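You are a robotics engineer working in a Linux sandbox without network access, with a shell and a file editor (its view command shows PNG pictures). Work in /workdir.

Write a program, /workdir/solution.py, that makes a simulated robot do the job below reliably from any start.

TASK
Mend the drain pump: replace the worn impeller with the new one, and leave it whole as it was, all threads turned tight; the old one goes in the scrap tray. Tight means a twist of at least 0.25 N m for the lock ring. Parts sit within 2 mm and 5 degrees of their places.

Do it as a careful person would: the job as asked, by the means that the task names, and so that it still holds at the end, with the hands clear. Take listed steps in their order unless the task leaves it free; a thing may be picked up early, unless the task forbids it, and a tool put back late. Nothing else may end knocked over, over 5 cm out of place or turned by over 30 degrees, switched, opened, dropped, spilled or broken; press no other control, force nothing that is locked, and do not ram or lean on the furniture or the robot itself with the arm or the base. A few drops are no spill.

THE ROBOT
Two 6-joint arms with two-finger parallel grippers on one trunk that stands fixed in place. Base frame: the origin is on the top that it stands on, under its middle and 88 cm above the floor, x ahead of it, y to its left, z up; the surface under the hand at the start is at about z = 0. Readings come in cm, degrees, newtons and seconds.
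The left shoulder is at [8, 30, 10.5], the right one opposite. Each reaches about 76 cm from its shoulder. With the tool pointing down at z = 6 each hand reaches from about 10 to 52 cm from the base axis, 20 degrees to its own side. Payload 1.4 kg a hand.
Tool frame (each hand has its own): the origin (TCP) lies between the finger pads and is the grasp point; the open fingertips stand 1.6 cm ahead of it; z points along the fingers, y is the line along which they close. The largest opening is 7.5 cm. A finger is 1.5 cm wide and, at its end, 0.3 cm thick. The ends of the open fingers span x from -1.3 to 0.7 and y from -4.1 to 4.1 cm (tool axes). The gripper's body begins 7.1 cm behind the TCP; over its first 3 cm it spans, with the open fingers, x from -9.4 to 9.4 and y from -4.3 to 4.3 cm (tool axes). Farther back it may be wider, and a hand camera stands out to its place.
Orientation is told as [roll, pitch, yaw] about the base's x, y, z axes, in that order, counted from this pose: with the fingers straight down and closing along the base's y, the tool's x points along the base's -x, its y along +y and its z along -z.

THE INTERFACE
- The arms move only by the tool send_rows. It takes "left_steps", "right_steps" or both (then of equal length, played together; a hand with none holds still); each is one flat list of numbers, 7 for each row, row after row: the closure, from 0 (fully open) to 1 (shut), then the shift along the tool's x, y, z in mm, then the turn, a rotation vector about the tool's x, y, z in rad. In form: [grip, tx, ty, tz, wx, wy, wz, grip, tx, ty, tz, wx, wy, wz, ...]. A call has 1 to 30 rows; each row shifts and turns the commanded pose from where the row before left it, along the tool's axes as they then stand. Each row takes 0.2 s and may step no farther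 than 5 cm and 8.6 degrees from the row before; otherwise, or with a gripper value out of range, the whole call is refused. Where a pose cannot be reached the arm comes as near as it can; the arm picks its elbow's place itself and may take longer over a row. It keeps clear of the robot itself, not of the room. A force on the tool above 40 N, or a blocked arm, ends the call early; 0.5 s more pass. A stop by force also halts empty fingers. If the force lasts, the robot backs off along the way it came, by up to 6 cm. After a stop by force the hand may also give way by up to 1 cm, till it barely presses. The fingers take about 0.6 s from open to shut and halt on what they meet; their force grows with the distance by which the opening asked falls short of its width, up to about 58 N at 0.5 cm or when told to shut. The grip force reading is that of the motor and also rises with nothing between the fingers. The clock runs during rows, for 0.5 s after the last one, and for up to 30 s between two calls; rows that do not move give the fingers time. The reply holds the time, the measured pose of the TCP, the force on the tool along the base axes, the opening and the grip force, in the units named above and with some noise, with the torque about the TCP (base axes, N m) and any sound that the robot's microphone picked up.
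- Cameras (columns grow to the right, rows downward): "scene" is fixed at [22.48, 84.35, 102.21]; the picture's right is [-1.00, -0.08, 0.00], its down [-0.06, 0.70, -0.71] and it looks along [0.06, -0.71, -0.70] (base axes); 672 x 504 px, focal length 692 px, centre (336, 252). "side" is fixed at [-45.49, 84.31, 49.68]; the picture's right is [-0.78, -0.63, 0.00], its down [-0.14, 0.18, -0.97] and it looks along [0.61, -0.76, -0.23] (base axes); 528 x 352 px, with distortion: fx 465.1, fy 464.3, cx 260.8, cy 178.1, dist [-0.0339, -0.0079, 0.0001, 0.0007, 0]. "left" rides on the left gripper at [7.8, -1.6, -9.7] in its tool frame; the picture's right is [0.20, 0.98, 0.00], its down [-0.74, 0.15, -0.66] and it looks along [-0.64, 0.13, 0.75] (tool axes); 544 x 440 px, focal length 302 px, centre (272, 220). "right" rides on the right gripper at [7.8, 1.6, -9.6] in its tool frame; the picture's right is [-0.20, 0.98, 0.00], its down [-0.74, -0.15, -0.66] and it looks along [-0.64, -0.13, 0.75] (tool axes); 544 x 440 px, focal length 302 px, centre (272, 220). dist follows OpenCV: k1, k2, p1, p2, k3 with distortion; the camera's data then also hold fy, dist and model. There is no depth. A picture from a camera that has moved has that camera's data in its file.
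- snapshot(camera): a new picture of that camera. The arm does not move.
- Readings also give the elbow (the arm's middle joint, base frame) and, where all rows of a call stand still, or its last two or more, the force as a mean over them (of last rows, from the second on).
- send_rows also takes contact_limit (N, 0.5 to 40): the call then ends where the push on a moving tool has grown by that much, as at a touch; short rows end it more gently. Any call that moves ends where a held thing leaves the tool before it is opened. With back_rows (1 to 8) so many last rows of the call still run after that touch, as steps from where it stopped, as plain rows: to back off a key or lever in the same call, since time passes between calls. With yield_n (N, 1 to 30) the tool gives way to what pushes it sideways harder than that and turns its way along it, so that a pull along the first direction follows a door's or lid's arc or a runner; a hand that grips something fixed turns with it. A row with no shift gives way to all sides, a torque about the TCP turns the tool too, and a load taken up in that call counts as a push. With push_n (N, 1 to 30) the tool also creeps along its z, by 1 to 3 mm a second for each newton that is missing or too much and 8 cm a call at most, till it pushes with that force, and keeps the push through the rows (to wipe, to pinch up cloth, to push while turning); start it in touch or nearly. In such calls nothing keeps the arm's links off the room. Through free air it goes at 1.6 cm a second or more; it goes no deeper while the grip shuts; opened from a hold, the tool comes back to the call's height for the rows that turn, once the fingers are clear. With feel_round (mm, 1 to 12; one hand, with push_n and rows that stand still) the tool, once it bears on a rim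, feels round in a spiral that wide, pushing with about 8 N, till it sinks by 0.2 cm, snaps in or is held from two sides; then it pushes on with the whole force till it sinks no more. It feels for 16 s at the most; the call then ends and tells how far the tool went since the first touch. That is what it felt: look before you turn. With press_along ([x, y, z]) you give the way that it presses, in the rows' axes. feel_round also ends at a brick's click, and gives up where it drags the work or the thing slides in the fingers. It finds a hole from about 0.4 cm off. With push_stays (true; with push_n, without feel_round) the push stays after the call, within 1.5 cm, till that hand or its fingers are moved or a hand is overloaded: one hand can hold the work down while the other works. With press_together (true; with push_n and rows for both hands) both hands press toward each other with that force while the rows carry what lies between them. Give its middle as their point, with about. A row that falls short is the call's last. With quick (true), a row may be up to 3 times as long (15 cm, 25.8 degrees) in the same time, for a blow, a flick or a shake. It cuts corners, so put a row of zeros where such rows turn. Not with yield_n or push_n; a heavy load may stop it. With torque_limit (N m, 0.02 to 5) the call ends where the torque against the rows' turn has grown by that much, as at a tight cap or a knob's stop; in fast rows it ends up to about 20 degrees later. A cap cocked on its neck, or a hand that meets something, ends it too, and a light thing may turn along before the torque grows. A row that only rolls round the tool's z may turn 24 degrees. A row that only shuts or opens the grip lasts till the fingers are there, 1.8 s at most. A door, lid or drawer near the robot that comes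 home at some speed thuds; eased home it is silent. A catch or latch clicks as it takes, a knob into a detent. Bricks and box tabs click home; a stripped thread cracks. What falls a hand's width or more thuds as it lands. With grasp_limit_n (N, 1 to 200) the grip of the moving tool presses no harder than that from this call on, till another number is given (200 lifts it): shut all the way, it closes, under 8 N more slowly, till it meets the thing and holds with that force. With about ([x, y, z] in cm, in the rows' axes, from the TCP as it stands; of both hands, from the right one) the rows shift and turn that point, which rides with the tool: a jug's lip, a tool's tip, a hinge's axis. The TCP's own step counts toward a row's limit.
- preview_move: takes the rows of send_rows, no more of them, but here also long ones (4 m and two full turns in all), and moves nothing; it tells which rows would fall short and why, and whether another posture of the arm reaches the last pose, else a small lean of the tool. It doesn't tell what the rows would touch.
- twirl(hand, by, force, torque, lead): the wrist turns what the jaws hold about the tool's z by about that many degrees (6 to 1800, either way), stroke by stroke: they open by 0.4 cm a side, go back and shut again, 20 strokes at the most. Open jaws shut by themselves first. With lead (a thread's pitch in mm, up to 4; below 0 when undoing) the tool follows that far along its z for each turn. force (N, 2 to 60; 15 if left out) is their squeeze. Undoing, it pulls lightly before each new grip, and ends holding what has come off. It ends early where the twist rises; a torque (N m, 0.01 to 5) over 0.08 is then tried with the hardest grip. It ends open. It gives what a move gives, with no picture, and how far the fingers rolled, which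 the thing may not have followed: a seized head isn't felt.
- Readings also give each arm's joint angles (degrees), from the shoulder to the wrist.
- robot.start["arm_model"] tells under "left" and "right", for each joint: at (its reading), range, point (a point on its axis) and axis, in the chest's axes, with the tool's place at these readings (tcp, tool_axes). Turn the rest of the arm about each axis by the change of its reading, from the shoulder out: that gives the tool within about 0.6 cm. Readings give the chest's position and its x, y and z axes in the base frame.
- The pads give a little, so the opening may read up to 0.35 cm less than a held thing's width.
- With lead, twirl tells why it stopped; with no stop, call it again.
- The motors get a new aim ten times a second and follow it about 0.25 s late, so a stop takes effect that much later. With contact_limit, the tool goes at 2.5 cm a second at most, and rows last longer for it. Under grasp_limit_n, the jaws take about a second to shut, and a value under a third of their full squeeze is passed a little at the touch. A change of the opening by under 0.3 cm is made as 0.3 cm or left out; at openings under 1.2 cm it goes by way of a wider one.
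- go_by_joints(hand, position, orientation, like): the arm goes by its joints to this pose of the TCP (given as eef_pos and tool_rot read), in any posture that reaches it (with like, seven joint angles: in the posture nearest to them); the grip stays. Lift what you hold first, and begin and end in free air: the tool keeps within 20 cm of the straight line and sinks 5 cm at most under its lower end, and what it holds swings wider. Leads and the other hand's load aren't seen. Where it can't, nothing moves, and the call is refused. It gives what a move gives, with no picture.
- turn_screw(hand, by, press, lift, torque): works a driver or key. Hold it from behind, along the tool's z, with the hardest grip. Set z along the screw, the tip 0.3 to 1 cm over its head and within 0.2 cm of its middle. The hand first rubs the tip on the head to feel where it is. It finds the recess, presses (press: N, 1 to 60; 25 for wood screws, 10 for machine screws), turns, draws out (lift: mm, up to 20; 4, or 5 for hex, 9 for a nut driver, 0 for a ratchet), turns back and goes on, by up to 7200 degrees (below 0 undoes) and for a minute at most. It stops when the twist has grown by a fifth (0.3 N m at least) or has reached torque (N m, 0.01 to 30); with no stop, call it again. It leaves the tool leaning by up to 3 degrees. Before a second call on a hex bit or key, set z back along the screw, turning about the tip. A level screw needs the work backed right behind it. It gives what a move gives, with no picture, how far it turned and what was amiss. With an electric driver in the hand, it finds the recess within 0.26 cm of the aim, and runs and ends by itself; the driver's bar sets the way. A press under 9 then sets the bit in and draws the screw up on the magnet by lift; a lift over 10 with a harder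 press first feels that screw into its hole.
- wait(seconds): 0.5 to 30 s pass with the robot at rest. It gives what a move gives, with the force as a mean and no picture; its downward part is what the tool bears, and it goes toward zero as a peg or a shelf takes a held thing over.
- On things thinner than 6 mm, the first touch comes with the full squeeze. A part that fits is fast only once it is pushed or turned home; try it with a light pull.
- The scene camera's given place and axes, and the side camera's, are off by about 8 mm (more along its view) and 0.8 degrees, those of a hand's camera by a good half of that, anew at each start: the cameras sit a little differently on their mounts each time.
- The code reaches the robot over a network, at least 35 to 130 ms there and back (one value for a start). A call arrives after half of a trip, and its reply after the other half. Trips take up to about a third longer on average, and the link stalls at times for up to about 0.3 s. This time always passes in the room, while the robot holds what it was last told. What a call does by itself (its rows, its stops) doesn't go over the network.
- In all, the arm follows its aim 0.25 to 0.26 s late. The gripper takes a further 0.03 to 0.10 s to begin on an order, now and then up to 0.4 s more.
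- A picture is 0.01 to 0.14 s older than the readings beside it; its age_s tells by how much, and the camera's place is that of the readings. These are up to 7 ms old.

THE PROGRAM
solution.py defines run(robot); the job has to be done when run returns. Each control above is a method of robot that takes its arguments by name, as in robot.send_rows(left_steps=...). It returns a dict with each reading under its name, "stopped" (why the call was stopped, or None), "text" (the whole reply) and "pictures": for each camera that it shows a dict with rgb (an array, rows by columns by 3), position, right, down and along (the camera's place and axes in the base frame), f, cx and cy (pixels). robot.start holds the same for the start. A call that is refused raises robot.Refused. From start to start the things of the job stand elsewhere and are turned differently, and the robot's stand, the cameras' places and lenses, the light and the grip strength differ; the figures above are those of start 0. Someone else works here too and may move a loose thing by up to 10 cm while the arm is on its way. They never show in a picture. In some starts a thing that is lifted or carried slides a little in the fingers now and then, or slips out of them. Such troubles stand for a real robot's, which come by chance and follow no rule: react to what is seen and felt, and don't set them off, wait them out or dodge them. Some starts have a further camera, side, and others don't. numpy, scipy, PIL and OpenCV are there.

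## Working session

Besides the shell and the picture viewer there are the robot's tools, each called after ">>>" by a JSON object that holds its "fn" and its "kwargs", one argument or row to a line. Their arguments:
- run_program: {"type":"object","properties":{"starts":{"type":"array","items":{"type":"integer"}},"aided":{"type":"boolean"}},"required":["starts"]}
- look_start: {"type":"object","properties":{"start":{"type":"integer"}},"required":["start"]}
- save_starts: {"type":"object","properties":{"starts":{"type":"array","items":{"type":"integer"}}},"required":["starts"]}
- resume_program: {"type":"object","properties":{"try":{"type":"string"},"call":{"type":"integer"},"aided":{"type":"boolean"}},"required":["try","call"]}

Start 0 reads:
time_s: 0.0
left_eef_pos: [39.78, 29.38, 10.37]
left_tool_rot: [-0.8, 0.4, 0.5]
left_ft_force: [-0.8, -0.6, -0.8]
left_torque: [0.01, -0.02, -0.02]
left_finger_gap: 7.49
left_gripper_force: 0.0
left_joint angles: [0.6, 25.0, 0.0, 78.9, 76.5, 89.2, 1.0]
left_elbow: [19.09, 29.9, 34.39]
right_eef_pos: [39.85, -29.3, 12.58]
right_tool_rot: [0.9, 0.2, -0.4]
right_ft_force: [0.5, 0.2, 0.7]
right_torque: [0.0, -0.01, -0.01]
right_finger_gap: 7.49
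right_gripper_force: 0.0
right_joint angles: [0.6, 25.1, 0.0, 73.6, 81.4, 89.1, 1.0]
right_elbow: [19.22, -29.9, 34.4]
chest position: [0.0, -0.0, 10.48]
chest axes: [[1.0, 0.0, 0.0], [0.0, 1.0, 0.0], [0.0, 0.0, 1.0]]
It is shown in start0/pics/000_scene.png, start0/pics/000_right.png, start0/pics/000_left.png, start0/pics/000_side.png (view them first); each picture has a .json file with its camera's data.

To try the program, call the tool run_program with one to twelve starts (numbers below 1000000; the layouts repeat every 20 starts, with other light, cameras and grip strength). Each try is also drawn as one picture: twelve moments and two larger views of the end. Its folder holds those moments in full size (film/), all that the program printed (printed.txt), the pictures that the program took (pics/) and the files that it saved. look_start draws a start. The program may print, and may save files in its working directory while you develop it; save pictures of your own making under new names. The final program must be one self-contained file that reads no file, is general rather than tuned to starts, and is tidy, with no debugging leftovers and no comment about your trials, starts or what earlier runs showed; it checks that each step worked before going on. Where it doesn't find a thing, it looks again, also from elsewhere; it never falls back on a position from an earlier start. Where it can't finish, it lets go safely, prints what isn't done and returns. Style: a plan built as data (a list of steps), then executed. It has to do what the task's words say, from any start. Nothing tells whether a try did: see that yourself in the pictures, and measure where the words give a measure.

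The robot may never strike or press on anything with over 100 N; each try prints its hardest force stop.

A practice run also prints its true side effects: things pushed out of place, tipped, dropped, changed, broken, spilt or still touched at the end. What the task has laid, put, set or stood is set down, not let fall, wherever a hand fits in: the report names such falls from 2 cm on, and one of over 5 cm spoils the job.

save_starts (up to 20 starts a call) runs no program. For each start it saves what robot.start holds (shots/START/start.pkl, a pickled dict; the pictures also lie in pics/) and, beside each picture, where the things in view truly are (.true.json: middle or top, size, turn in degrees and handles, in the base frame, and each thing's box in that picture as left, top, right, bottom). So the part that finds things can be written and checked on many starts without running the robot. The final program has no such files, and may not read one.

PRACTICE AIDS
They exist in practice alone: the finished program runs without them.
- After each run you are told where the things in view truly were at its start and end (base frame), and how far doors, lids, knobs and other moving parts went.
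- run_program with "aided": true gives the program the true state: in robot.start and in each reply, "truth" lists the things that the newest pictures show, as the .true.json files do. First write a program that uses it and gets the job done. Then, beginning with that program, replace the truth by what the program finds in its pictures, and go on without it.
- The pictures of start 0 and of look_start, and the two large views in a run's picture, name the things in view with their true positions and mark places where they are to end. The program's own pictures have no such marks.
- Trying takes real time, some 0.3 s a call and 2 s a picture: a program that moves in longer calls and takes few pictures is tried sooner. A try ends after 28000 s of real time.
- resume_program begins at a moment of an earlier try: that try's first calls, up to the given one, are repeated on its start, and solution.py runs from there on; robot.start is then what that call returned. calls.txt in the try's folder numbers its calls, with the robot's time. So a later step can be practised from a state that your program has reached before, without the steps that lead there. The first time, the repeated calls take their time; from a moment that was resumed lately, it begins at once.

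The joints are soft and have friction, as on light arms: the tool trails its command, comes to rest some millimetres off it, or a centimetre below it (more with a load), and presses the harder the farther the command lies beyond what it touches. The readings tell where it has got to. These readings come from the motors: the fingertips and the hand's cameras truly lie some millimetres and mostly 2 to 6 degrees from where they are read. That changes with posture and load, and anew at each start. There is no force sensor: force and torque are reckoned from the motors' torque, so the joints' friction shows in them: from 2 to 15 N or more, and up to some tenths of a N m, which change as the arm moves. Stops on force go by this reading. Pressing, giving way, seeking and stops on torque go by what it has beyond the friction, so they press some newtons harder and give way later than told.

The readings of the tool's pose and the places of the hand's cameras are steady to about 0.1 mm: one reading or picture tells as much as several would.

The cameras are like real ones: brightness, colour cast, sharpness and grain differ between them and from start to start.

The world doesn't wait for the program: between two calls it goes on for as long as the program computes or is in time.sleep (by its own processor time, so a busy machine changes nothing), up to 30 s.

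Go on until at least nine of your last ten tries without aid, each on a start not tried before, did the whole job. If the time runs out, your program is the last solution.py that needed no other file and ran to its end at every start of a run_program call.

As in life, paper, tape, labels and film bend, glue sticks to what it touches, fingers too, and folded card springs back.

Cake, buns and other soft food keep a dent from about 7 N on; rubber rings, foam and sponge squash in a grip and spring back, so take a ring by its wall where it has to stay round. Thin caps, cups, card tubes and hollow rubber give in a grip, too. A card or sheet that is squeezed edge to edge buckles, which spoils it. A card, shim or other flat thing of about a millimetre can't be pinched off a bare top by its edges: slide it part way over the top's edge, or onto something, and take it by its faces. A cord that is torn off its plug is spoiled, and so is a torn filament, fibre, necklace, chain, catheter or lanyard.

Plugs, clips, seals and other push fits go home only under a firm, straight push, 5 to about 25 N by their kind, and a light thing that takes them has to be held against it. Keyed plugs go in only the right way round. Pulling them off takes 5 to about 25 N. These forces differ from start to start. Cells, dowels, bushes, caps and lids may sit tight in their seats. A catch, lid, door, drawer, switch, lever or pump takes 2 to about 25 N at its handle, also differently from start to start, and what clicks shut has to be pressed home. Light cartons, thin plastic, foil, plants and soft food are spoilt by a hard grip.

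```bash
cd /workdir; ls -laR . | head -50; cat start0/pics/*.json; nproc; free -g; python3 -c "import cv2, numpy, scipy; print(cv2.__version__, numpy.__version__, scipy.__version__)"; python3 --version
```

```text
.:
total 16
drwxr-xr-x  4 agent agent 4096 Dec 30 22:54 .
drwxr-xr-x 22 root  root  4096 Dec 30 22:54 ..
drwxr-xr-x  2 agent agent 4096 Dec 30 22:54 pics
drwxr-xr-x  3 agent agent 4096 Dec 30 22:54 start0

./pics:
total 8
drwxr-xr-x 2 agent agent 4096 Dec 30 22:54 .
drwxr-xr-x 4 agent agent 4096 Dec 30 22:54 ..

./start0:
total 12
drwxr-xr-x 3 agent agent 4096 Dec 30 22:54 .
drwxr-xr-x 4 agent agent 4096 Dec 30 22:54 ..
drwxr-xr-x 2 agent agent 4096 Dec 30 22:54 pics

./start0/pics:
total 1492
drwxr-xr-x 2 agent agent   4096 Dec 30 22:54 .
drwxr-xr-x 3 agent agent   4096 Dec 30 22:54 ..
-rw-r--r-- 1 agent agent    196 Jan  1  1970 000_left.json
-rw-r--r-- 1 agent agent 302243 Jan  1  1970 000_left.png
-rw-r--r-- 1 agent agent    196 Jan  1  1970 000_right.json
-rw-r--r-- 1 agent agent 359081 Jan  1  1970 000_right.png
-rw-r--r-- 1 agent agent    197 Jan  1  1970 000_scene.json
-rw-r--r-- 1 agent agent 527972 Jan  1  1970 000_scene.png
-rw-r--r-- 1 agent agent    274 Jan  1  1970 000_side.json
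-rw-r--r-- 1 agent agent 309725 Jan  1  1970 000_side.png
{"position": [32.07, 27.78, 20.14], "right": [-0.2104, 0.9776, -0.0098], "down": [0.7423, 0.1663, 0.6491], "along": [0.6362, 0.1293, -0.7606], "f": 302.1, "cx": 272.0, "cy": 220.0, "age_s": 0.039}{"position": [32.04, -27.75, 22.24], "right": [0.2094, 0.9777, 0.0171], "down": [0.7398, -0.1698, 0.651], "along": [0.6393, -0.1237, -0.7589], "f": 302.1, "cx": 272.0, "cy": 220.0, "age_s": 0.038}{"position": [22.48, 84.35, 102.21], "right": [-0.9968, -0.0794, 0.0], "down": [-0.0559, 0.7023, -0.7097], "along": [0.0564, -0.7074, -0.7046], "f": 692.4, "cx": 336.0, "cy": 252.0, "age_s": 0.044}{"position": [-45.49, 84.31, 49.68], "right": [-0.7781, -0.6281, 0.0], "down": [-0.1414, 0.1751, -0.9743], "along": [0.612, -0.7582, -0.2251], "f": 465.1, "cx": 260.8, "cy": 178.1, "fy": 464.3, "dist": [-0.0339, -0.0079, 0.0001, 0.0007, 0], "model": "radial", "age_s": 0.04}2
               total        used        free      shared  buff/cache   available
Mem:               3           0           3           0           0           3
Swap:              0           0           0
4.12.0 2.3.5 1.16.1
Python 3.13.15
```

View /workdir/start0/pics/000_scene.png

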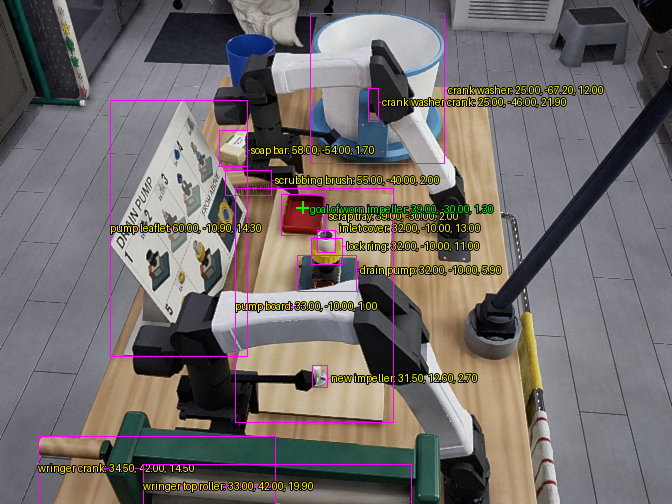

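View /workdir/start0/pics/000_right.png

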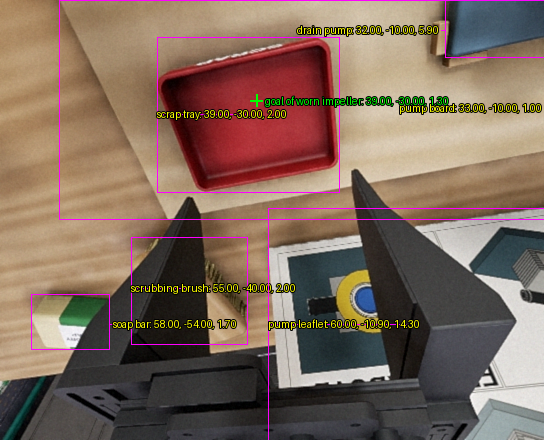

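View /workdir/start0/pics/000_left.png

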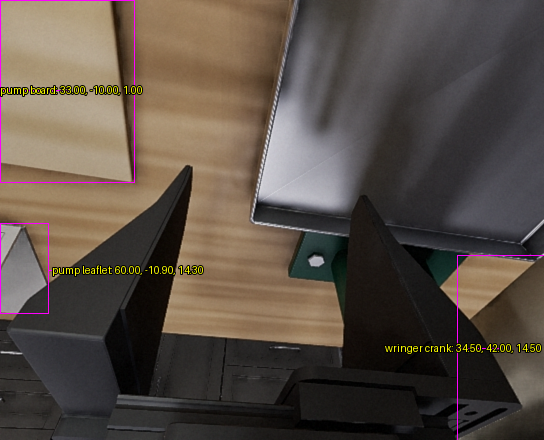

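View /workdir/start0/pics/000_side.png

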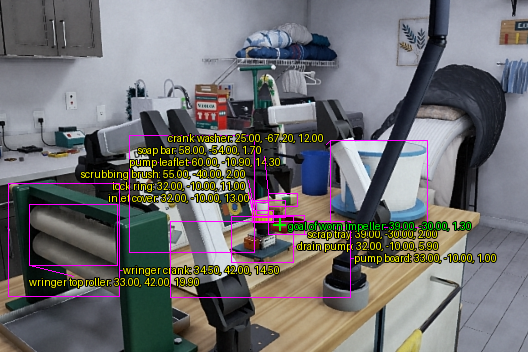

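>>> {"fn": "save_starts", "kwargs": {
  "starts": [0,1,2,3,4,5,6,7,8,9,10,11,12,13,14,15,16,17,18,19]
}}

```text
shots/0: start.pkl, pics/000_scene.true.json, pics/000_right.true.json, pics/000_left.true.json, pics/000_side.true.json
shots/1: start.pkl, pics/000_scene.true.json, pics/000_right.true.json, pics/000_left.true.json, pics/000_side.true.json
shots/2: start.pkl, pics/000_scene.true.json, pics/000_right.true.json, pics/000_left.true.json, pics/000_side.true.json
shots/3: start.pkl, pics/000_scene.true.json, pics/000_right.true.json, pics/000_left.true.json, pics/000_side.true.json
shots/4: start.pkl, pics/000_scene.true.json, pics/000_right.true.json, pics/000_left.true.json, pics/000_side.true.json
shots/5: start.pkl, pics/000_scene.true.json, pics/000_right.true.json, pics/000_left.true.json, pics/000_side.true.json
shots/6: start.pkl, pics/000_scene.true.json, pics/000_right.true.json, pics/000_left.true.json, pics/000_side.true.json
shots/7: start.pkl, pics/000_scene.true.json, pics/000_right.true.json, pics/000_left.true.json, pics/000_side.true.json
shots/8: start.pkl, pics/000_scene.true.json, pics/000_right.true.json, pics/000_left.true.json, pics/000_side.true.json
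shots/9: start.pkl, pics/000_scene.true.json, pics/000_right.true.json, pics/000_left.true.json, pics/000_side.true.json
shots/10: start.pkl, pics/000_scene.true.json, pics/000_right.true.json, pics/000_left.true.json, pics/000_side.true.json
shots/11: start.pkl, pics/000_scene.true.json, pics/000_right.true.json, pics/000_left.true.json, pics/000_side.true.json
shots/12: start.pkl, pics/000_scene.true.json, pics/000_right.true.json, pics/000_left.true.json, pics/000_side.true.json
shots/13: start.pkl, pics/000_scene.true.json, pics/000_right.true.json, pics/000_left.true.json, pics/000_side.true.json
shots/14: start.pkl, pics/000_scene.true.json, pics/000_right.true.json, pics/000_left.true.json, pics/000_side.true.json
shots/15: start.pkl, pics/000_scene.true.json, pics/000_right.true.json, pics/000_left.true.json, pics/000_side.true.json
shots/16: start.pkl, pics/000_scene.true.json, pics/000_right.true.json, pics/000_left.true.json, pics/000_side.true.json
shots/17: start.pkl, pics/000_scene.true.json, pics/000_right.true.json, pics/000_left.true.json, pics/000_side.true.json
shots/18: start.pkl, pics/000_scene.true.json, pics/000_right.true.json, pics/000_left.true.json, pics/000_side.true.json
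shots/19: start.pkl, pics/000_scene.true.json, pics/000_right.true.json, pics/000_left.true.json, pics/000_side.true.json
```

```bash
cd /workdir; ls shots/0 shots/0/pics; for f in shots/0/pics/*.true.json; do echo $f; cat $f; echo; done; python3 -c "
import pickle
d=pickle.load(open('shots/0/start.pkl','rb'))
for k,v in d.items():
    if k=='pictures':
        for c,p in v.items(): print(c,{kk:(vv if kk!='rgb' else vv.shape) for kk,vv in p.items()})
    else: print(k,':',v)
"
```

```text
shots/0:
pics
start.pkl

shots/0/pics:
000_left.json
000_left.png
000_left.true.json
000_right.json
000_right.png
000_right.true.json
000_scene.json
000_scene.png
000_scene.true.json
000_side.json
000_side.png
000_side.true.json
shots/0/pics/000_left.true.json
{"time_s": 0.0, "things": [{"name": "inlet cover", "centre": [32.0, -10.0, 13.0], "size": [4.7, 4.7, 3.6], "yaw": -90.0, "tilt": 0, "foot_top_z": [11.2, 14.8]}, {"name": "new impeller", "centre": [31.5, 12.6, 2.7], "size": [3.4, 3.4, 3.5], "yaw": -76.0, "tilt": 0, "foot_top_z": [0.9, 4.4]}, {"name": "lock ring", "centre": [32.0, -10.0, 11.0], "size": [5.9, 5.9, 2.0], "yaw": -90.0, "tilt": 0, "foot_top_z": [10.0, 12.0]}, {"name": "scrap", "top": [39.0, -30.0, 1.3], "size": [10.4, 7.9], "yaw": -90.0}, {"name": "scrap tray", "centre": [39.0, -30.0, 2.0], "size": [11.0, 8.5, 2.2], "yaw": -90.0, "tilt": 0, "foot_top_z": [0.9, 3.1]}, {"name": "wringer crank", "centre": [34.5, 42.0, 14.5], "handles": [[59.5, 42.0, 24.0]], "moves": "turns", "axis": [1.0, 0.0, 0.0], "pivot": [33.0, 42.0, 14.0], "now": 0.0, "shut_open": [0.0, 360.0], "box": [457, 255, 544, 440]}, {"name": "wringer top roller", "centre": [33.0, 42.0, 19.9], "moves": "turns", "axis": [1.0, 0.0, 0.0], "pivot": [33.0, 42.0, 19.9], "now": -0.0, "shut_open": [0.0, 360.0]}, {"name":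 "scrubbing brush", "centre": [55.0, -40.0, 2.0], "size": [14.0, 5.0, 4.0], "yaw": -165.0, "tilt": 0, "foot_top_z": [0.0, 4.0]}, {"name": "drain pump", "centre": [32.0, -10.0, 5.9], "size": [14.0, 11.0, 10.0], "yaw": -90.0, "tilt": 0, "foot_top_z": [0.9, 10.9]}, {"name": "pump board", "centre": [33.0, -10.0, 1.0], "size": [60.0, 27.0, 1.9], "yaw": -90.0, "tilt": 0, "foot_top_z": [0.0, 1.9], "box": [0, 0, 134, 182]}, {"name": "crank washer crank", "centre": [25.0, -46.0, 21.9], "handles": [[25.0, -44.5, 23.0]], "moves": "turns", "axis": [0.0, 1.0, 0.0], "pivot": [25.0, -49.0, 16.0], "now": -0.0, "shut_open": [0.0, 360.0]}, {"name": "pump leaflet", "centre": [60.0, -10.9, 14.3], "size": [42.0, 14.5, 28.7], "yaw": -91.0, "tilt": 0, "foot_top_z": [0.0, 28.7], "box": [0, 223, 48, 313]}, {"name": "soap bar", "centre": [58.0, -54.0, 1.7], "size": [10.0, 6.0, 3.4], "yaw": -110.0, "tilt": 0, "foot_top_z": [0.0, 3.4]}, {"name": "crank washer", "centre": [25.0, -67.2, 12.0], "size": [35.5, 34.0, 24.1], "yaw": 90.0, "tilt": 0, "foot_top_z": [0.0, 24.1]}]}
shots/0/pics/000_right.true.json
{"time_s": 0.0, "things": [{"name": "inlet cover", "centre": [32.0, -10.0, 13.0], "size": [4.7, 4.7, 3.6], "yaw": -90.0, "tilt": 0, "foot_top_z": [11.2, 14.8]}, {"name": "new impeller", "centre": [31.5, 12.6, 2.7], "size": [3.4, 3.4, 3.5], "yaw": -76.0, "tilt": 0, "foot_top_z": [0.9, 4.4]}, {"name": "lock ring", "centre": [32.0, -10.0, 11.0], "size": [5.9, 5.9, 2.0], "yaw": -90.0, "tilt": 0, "foot_top_z": [10.0, 12.0]}, {"name": "scrap", "top": [39.0, -30.0, 1.3], "size": [10.4, 7.9], "yaw": -90.0}, {"name": "scrap tray", "centre": [39.0, -30.0, 2.0], "size": [11.0, 8.5, 2.2], "yaw": -90.0, "tilt": 0, "foot_top_z": [0.9, 3.1], "box": [157, 37, 339, 192]}, {"name": "wringer crank", "centre": [34.5, 42.0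, 14.5], "handles": [[59.5, 42.0, 24.0]], "moves": "turns", "axis": [1.0, 0.0, 0.0], "pivot": [33.0, 42.0, 14.0], "now": 0.0, "shut_open": [0.0, 360.0]}, {"name": "wringer top roller", "centre": [33.0, 42.0, 19.9], "moves": "turns", "axis": [1.0, 0.0, 0.0], "pivot": [33.0, 42.0, 19.9], "now": -0.0, "shut_open": [0.0, 360.0]}, {"name": "scrubbing brush", "centre": [55.0, -40.0, 2.0], "size": [14.0, 5.0, 4.0], "yaw": -165.0, "tilt": 0, "foot_top_z": [0.0, 4.0], "box": [131, 237, 247, 344]}, {"name": "drain pump", "centre": [32.0, -10.0, 5.9], "size": [14.0, 11.0, 10.0], "yaw": -90.0, "tilt": 0, "foot_top_z": [0.9, 10.9], "box": [445, 0, 544, 57]}, {"name": "pump board", "centre": [33.0, -10.0, 1.0], "size": [60.0, 27.0, 1.9], "yaw": -90.0, "tilt": 0, "foot_top_z": [0.0, 1.9], "box": [59, 0, 544, 219]}, {"name": "crank washer crank", "centre": [25.0, -46.0, 21.9], "handles": [[25.0, -44.5, 23.0]], "moves": "turns", "axis": [0.0, 1.0, 0.0], "pivot": [25.0, -49.0, 16.0], "now": -0.0, "shut_open": [0.0, 360.0]}, {"name": "pump leaflet", "centre": [60.0, -10.9, 14.3], "size": [42.0, 14.5, 28.7], "yaw": -91.0, "tilt": 0, "foot_top_z": [0.0, 28.7], "box": [268, 208, 544, 440]}, {"name": "soap bar", "centre": [58.0, -54.0, 1.7], "size": [10.0, 6.0, 3.4], "yaw": -110.0, "tilt": 0, "foot_top_z": [0.0, 3.4], "box": [31, 294, 109, 349]}, {"name": "crank washer", "centre": [25.0, -67.2, 12.0], "size": [35.5, 34.0, 24.1], "yaw": 90.0, "tilt": 0, "foot_top_z": [0.0, 24.1]}]}
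shots/0/pics/000_scene.true.json
{"time_s": 0.0, "things": [{"name": "inlet cover", "centre": [32.0, -10.0, 13.0], "size": [4.7, 4.7, 3.6], "yaw": -90.0, "tilt": 0, "foot_top_z": [11.2, 14.8], "box": [317, 230, 335, 252]}, {"name": "new impeller", "centre": [31.5, 12.6, 2.7], "size": [3.4, 3.4, 3.5], "yaw": -76.0, "tilt": 0, "foot_top_z": [0.9, 4.4], "box": [312, 365, 327, 387]}, {"name": "lock ring", "centre": [32.0, -10.0, 11.0], "size": [5.9, 5.9, 2.0], "yaw": -90.0, "tilt": 0, "foot_top_z": [10.0, 12.0], "box": [311, 238, 342, 264]}, {"name": "scrap", "top": [39.0, -30.0, 1.3], "size": [10.4, 7.9], "yaw": -90.0}, {"name": "scrap tray", "centre": [39.0, -30.0, 2.0], "size": [11.0, 8.5, 2.2], "yaw": -90.0, "tilt": 0, "foot_top_z": [0.9, 3.1], "box": [281, 194, 325, 235]}, {"name": "wringer crank", "centre": [34.5, 42.0, 14.5], "handles": [[59.5, 42.0, 24.0]], "moves": "turns", "axis": [1.0, 0.0, 0.0], "pivot": [33.0, 42.0, 14.0], "now": 0.0, "shut_open": [0.0, 360.0], "box": [38, 436, 275, 504]}, {"name": "wringer top roller", "centre": [33.0, 42.0, 19.9], "moves": "turns", "axis": [1.0, 0.0, 0.0], "pivot": [33.0, 42.0, 19.9], "now": -0.0, "shut_open": [0.0, 360.0], "box": [143, 464, 411, 504]}, {"name": "scrubbing brush", "centre": [55.0, -40.0, 2.0], "size": [14.0, 5.0, 4.0], "yaw": -165.0, "tilt": 0, "foot_top_z": [0.0, 4.0], "box": [225, 170, 271, 195]}, {"name": "drain pump", "centre": [32.0, -10.0, 5.9], "size": [14.0, 11.0, 10.0], "yaw": -90.0, "tilt": 0, "foot_top_z": [0.9, 10.9], "box": [297, 255, 356, 291]}, {"name": "pump board", "centre": [33.0, -10.0, 1.0], "size": [60.0, 27.0, 1.9], "yaw": -90.0, "tilt": 0, "foot_top_z": [0.0, 1.9], "box": [235, 188, 393, 422]}, {"name": "crank washer crank", "centre": [25.0, -46.0, 21.9], "handles": [[25.0, -44.5, 23.0]],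 "moves": "turns", "axis": [0.0, 1.0, 0.0], "pivot": [25.0, -49.0, 16.0], "now": -0.0, "shut_open": [0.0, 360.0], "box": [368, 88, 378, 121]}, {"name": "pump leaflet", "centre": [60.0, -10.9, 14.3], "size": [42.0, 14.5, 28.7], "yaw": -91.0, "tilt": 0, "foot_top_z": [0.0, 28.7], "box": [110, 100, 247, 356]}, {"name": "soap bar", "centre": [58.0, -54.0, 1.7], "size": [10.0, 6.0, 3.4], "yaw": -110.0, "tilt": 0, "foot_top_z": [0.0, 3.4], "box": [219, 130, 247, 166]}, {"name": "crank washer", "centre": [25.0, -67.2, 12.0], "size": [35.5, 34.0, 24.1], "yaw": 90.0, "tilt": 0, "foot_top_z": [0.0, 24.1], "box": [310, 13, 444, 163]}]}
shots/0/pics/000_side.true.json
{"time_s": 0.0, "things": [{"name": "inlet cover", "centre": [32.0, -10.0, 13.0], "size": [4.7, 4.7, 3.6], "yaw": -90.0, "tilt": 0, "foot_top_z": [11.2, 14.8], "box": [256, 202, 268, 214]}, {"name": "new impeller", "centre": [31.5, 12.6, 2.7], "size": [3.4, 3.4, 3.5], "yaw": -76.0, "tilt": 0, "foot_top_z": [0.9, 4.4]}, {"name": "lock ring", "centre": [32.0, -10.0, 11.0], "size": [5.9, 5.9, 2.0], "yaw": -90.0, "tilt": 0, "foot_top_z": [10.0, 12.0], "box": [252, 210, 273, 222]}, {"name": "scrap", "top": [39.0, -30.0, 1.3], "size": [10.4, 7.9], "yaw": -90.0}, {"name": "scrap tray", "centre": [39.0, -30.0, 2.0], "size": [11.0, 8.5, 2.2], "yaw": -90.0, "tilt": 0, "foot_top_z": [0.9, 3.1], "box": [268, 215, 304, 234]}, {"name": "wringer crank", "centre": [34.5, 42.0, 14.5], "handles": [[59.5, 42.0, 24.0]], "moves": "turns", "axis": [1.0, 0.0, 0.0], "pivot": [33.0, 42.0, 14.0], "now": 0.0, "shut_open": [0.0, 360.0], "box": [8, 183, 119, 296]}, {"name": "wringer top roller", "centre": [33.0, 42.0, 19.9], "moves": "turns", "axis": [1.0, 0.0, 0.0], "pivot": [33.0, 42.0, 19.9], "now": -0.0, "shut_open": [0.0, 360.0], "box": [29,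 204, 117, 265]}, {"name": "scrubbing brush", "centre": [55.0, -40.0, 2.0], "size": [14.0, 5.0, 4.0], "yaw": -165.0, "tilt": 0, "foot_top_z": [0.0, 4.0], "box": [252, 200, 285, 217]}, {"name": "drain pump", "centre": [32.0, -10.0, 5.9], "size": [14.0, 11.0, 10.0], "yaw": -90.0, "tilt": 0, "foot_top_z": [0.9, 10.9], "box": [231, 216, 293, 262]}, {"name": "pump board", "centre": [33.0, -10.0, 1.0], "size": [60.0, 27.0, 1.9], "yaw": -90.0, "tilt": 0, "foot_top_z": [0.0, 1.9], "box": [170, 221, 350, 297]}, {"name": "crank washer crank", "centre": [25.0, -46.0, 21.9], "handles": [[25.0, -44.5, 23.0]], "moves": "turns", "axis": [0.0, 1.0, 0.0], "pivot": [25.0, -49.0, 16.0], "now": -0.0, "shut_open": [0.0, 360.0]}, {"name": "pump leaflet", "centre": [60.0, -10.9, 14.3], "size": [42.0, 14.5, 28.7], "yaw": -91.0, "tilt": 0, "foot_top_z": [0.0, 28.7], "box": [129, 135, 254, 252]}, {"name": "soap bar", "centre": [58.0, -54.0, 1.7], "size": [10.0, 6.0, 3.4], "yaw": -110.0, "tilt": 0, "foot_top_z": [0.0, 3.4], "box": [268, 193, 297, 206]}, {"name": "crank washer", "centre": [25.0, -67.2, 12.0], "size": [35.5, 34.0, 24.1], "yaw": 90.0, "tilt": 0, "foot_top_z": [0.0, 24.1], "box": [330, 140, 427, 227]}]}
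stopped : None
text : time_s: 0.0
left_eef_pos: [39.78, 29.38, 10.37]
left_tool_rot: [-0.8, 0.4, 0.5]
left_ft_force: [-0.8, -0.6, -0.8]
left_torque: [0.01, -0.02, -0.02]
left_finger_gap: 7.49
left_gripper_force: 0.0
left_joint angles: [0.6, 25.0, 0.0, 78.9, 76.5, 89.2, 1.0]
left_elbow: [19.09, 29.9, 34.39]
right_eef_pos: [39.85, -29.3, 12.58]
right_tool_rot: [0.9, 0.2, -0.4]
right_ft_force: [0.5, 0.2, 0.7]
right_torque: [0.0, -0.01, -0.01]
right_finger_gap: 7.49
right_gripper_force: 0.0
right_joint angles: [0.6, 25.1, 0.0, 73.6, 81.4, 89.1, 1.0]
right_elbow: [19.22, -29.9, 34.4]
chest position: [0.0, -0.0, 10.48]
chest axes: [[1.0, 0.0, 0.0], [0.0, 1.0, 0.0], [0.0, 0.0, 1.0]]
time_s : 0.0
left_eef_pos : [39.78, 29.38, 10.37]
left_tool_rot : [-0.8, 0.4, 0.5]
left_ft_force : [-0.8, -0.6, -0.8]
left_torque : [0.01, -0.02, -0.02]
left_finger_gap : 7.49
left_gripper_force : 0.0
left_joint angles : [0.6, 25.0, 0.0, 78.9, 76.5, 89.2, 1.0]
left_elbow : [19.09, 29.9, 34.39]
right_eef_pos : [39.85, -29.3, 12.58]
right_tool_rot : [0.9, 0.2, -0.4]
right_ft_force : [0.5, 0.2, 0.7]
right_torque : [0.0, -0.01, -0.01]
right_finger_gap : 7.49
right_gripper_force : 0.0
right_joint angles : [0.6, 25.1, 0.0, 73.6, 81.4, 89.1, 1.0]
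right_elbow : [19.22, -29.9, 34.4]
chest position : [0.0, -0.0, 10.48]
chest axes : [[1.0, 0.0, 0.0], [0.0, 1.0, 0.0], [0.0, 0.0, 1.0]]
scene {'position': array([ 22.48,  84.35, 102.21]), 'right': array([-0.9968, -0.0794,  0.    ]), 'down': array([-0.0559,  0.7023, -0.7097]), 'along': array([ 0.0564, -0.7074, -0.7046]), 'f': 692.4, 'cx': 336.0, 'cy': 252.0, 'age_s': 0.044, 'rgb': (504, 672, 3)}
right {'position': array([ 32.04, -27.75,  22.24]), 'right': array([0.2094, 0.9777, 0.0171]), 'down': array([ 0.7398, -0.1698,  0.651 ]), 'along': array([ 0.6393, -0.1237, -0.7589]), 'f': 302.1, 'cx': 272.0, 'cy': 220.0, 'age_s': 0.038, 'rgb': (440, 544, 3)}
left {'position': array([32.07, 27.78, 20.14]), 'right': array([-0.2104,  0.9776, -0.0098]), 'down': array([0.7423, 0.1663, 0.6491]), 'along': array([ 0.6362,  0.1293, -0.7606]), 'f': 302.1, 'cx': 272.0, 'cy': 220.0, 'age_s': 0.039, 'rgb': (440, 544, 3)}
side {'position': array([-45.49,  84.31,  49.68]), 'right': array([-0.7781, -0.6281,  0.    ]), 'down': array([-0.1414,  0.1751, -0.9743]), 'along': array([ 0.612 , -0.7582, -0.2251]), 'f': 465.1, 'cx': 260.8, 'cy': 178.1, 'fy': 464.3, 'dist': array([-0.0339, -0.0079,  0.0001,  0.0007,  0.    ]), 'model': 'radial', 'age_s': 0.04, 'rgb': (352, 528, 3)}
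arm_model : {'left': {'at': [0.58, 24.97, 0.01, 78.93, 76.53, 89.23, 1.03], 'range': [[-148.0, 173.0], [-88.0, 118.0], [0.0, 0.0], [2.0, 175.0], [-88.0, 88.0], [2.0, 178.0], [-118.0, 118.0]], 'point': [[6.0, 30.0, -4.09], [8.0, 29.98, 0.0], [8.0, 29.98, 0.0], [19.14, 29.87, 23.94], [44.36, 29.61, 23.88], [48.26, 29.57, 16.45], [44.28, 29.57, 12.95]], 'axis': [[0.0, 0.0, -1.0], [0.0101, 1.0, 0.0], [0.0, 0.0, 0.0], [0.0101, 1.0, 0.0], [0.0101, 1.0, 0.0], [0.9999, -0.0101, -0.0074], [0.0076, 0.0133, 0.9999]], 'slides': [False, False, False, False, False, False, False], 'tcp': [39.78, 29.36, -0.12], 'tool_axes': [[-0.9999, -0.0079, 0.0077], [-0.008, 0.9999, -0.0133], [-0.0076, -0.0133, -0.9999]]}, 'right': {'at': [0.6, 25.11, 0.0, 73.65, 81.42, 89.05, 0.96], 'range': [[-148.0, 173.0], [-88.0, 118.0], [0.0, 0.0], [2.0, 175.0], [-88.0, 88.0], [2.0, 178.0], [-118.0, 118.0]], 'point': [[6.0, -30.0, -4.09], [8.0, -29.98, 0.0], [8.0, -29.98, 0.0], [19.2, -29.86, 23.91], [44.33, -29.59, 26.11], [48.26, -29.56, 18.69], [44.3, -29.54, 15.18]], 'axis': [[0.0, 0.0, 1.0], [-0.0105, 0.9999, 0.0], [0.0, 0.0, 0.0], [-0.0105, 0.9999, 0.0], [-0.0105, 0.9999, 0.0], [-0.9999, -0.0105, 0.0031], [-0.0033, 0.0165, -0.9999]], 'slides': [False, False, False, False, False, False, False], 'tcp': [39.85, -29.3, 2.09], 'tool_axes': [[-1.0, 0.0062, 0.0034], [0.0063, 0.9998, 0.0165], [-0.0033, 0.0165, -0.9999]]}}
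```

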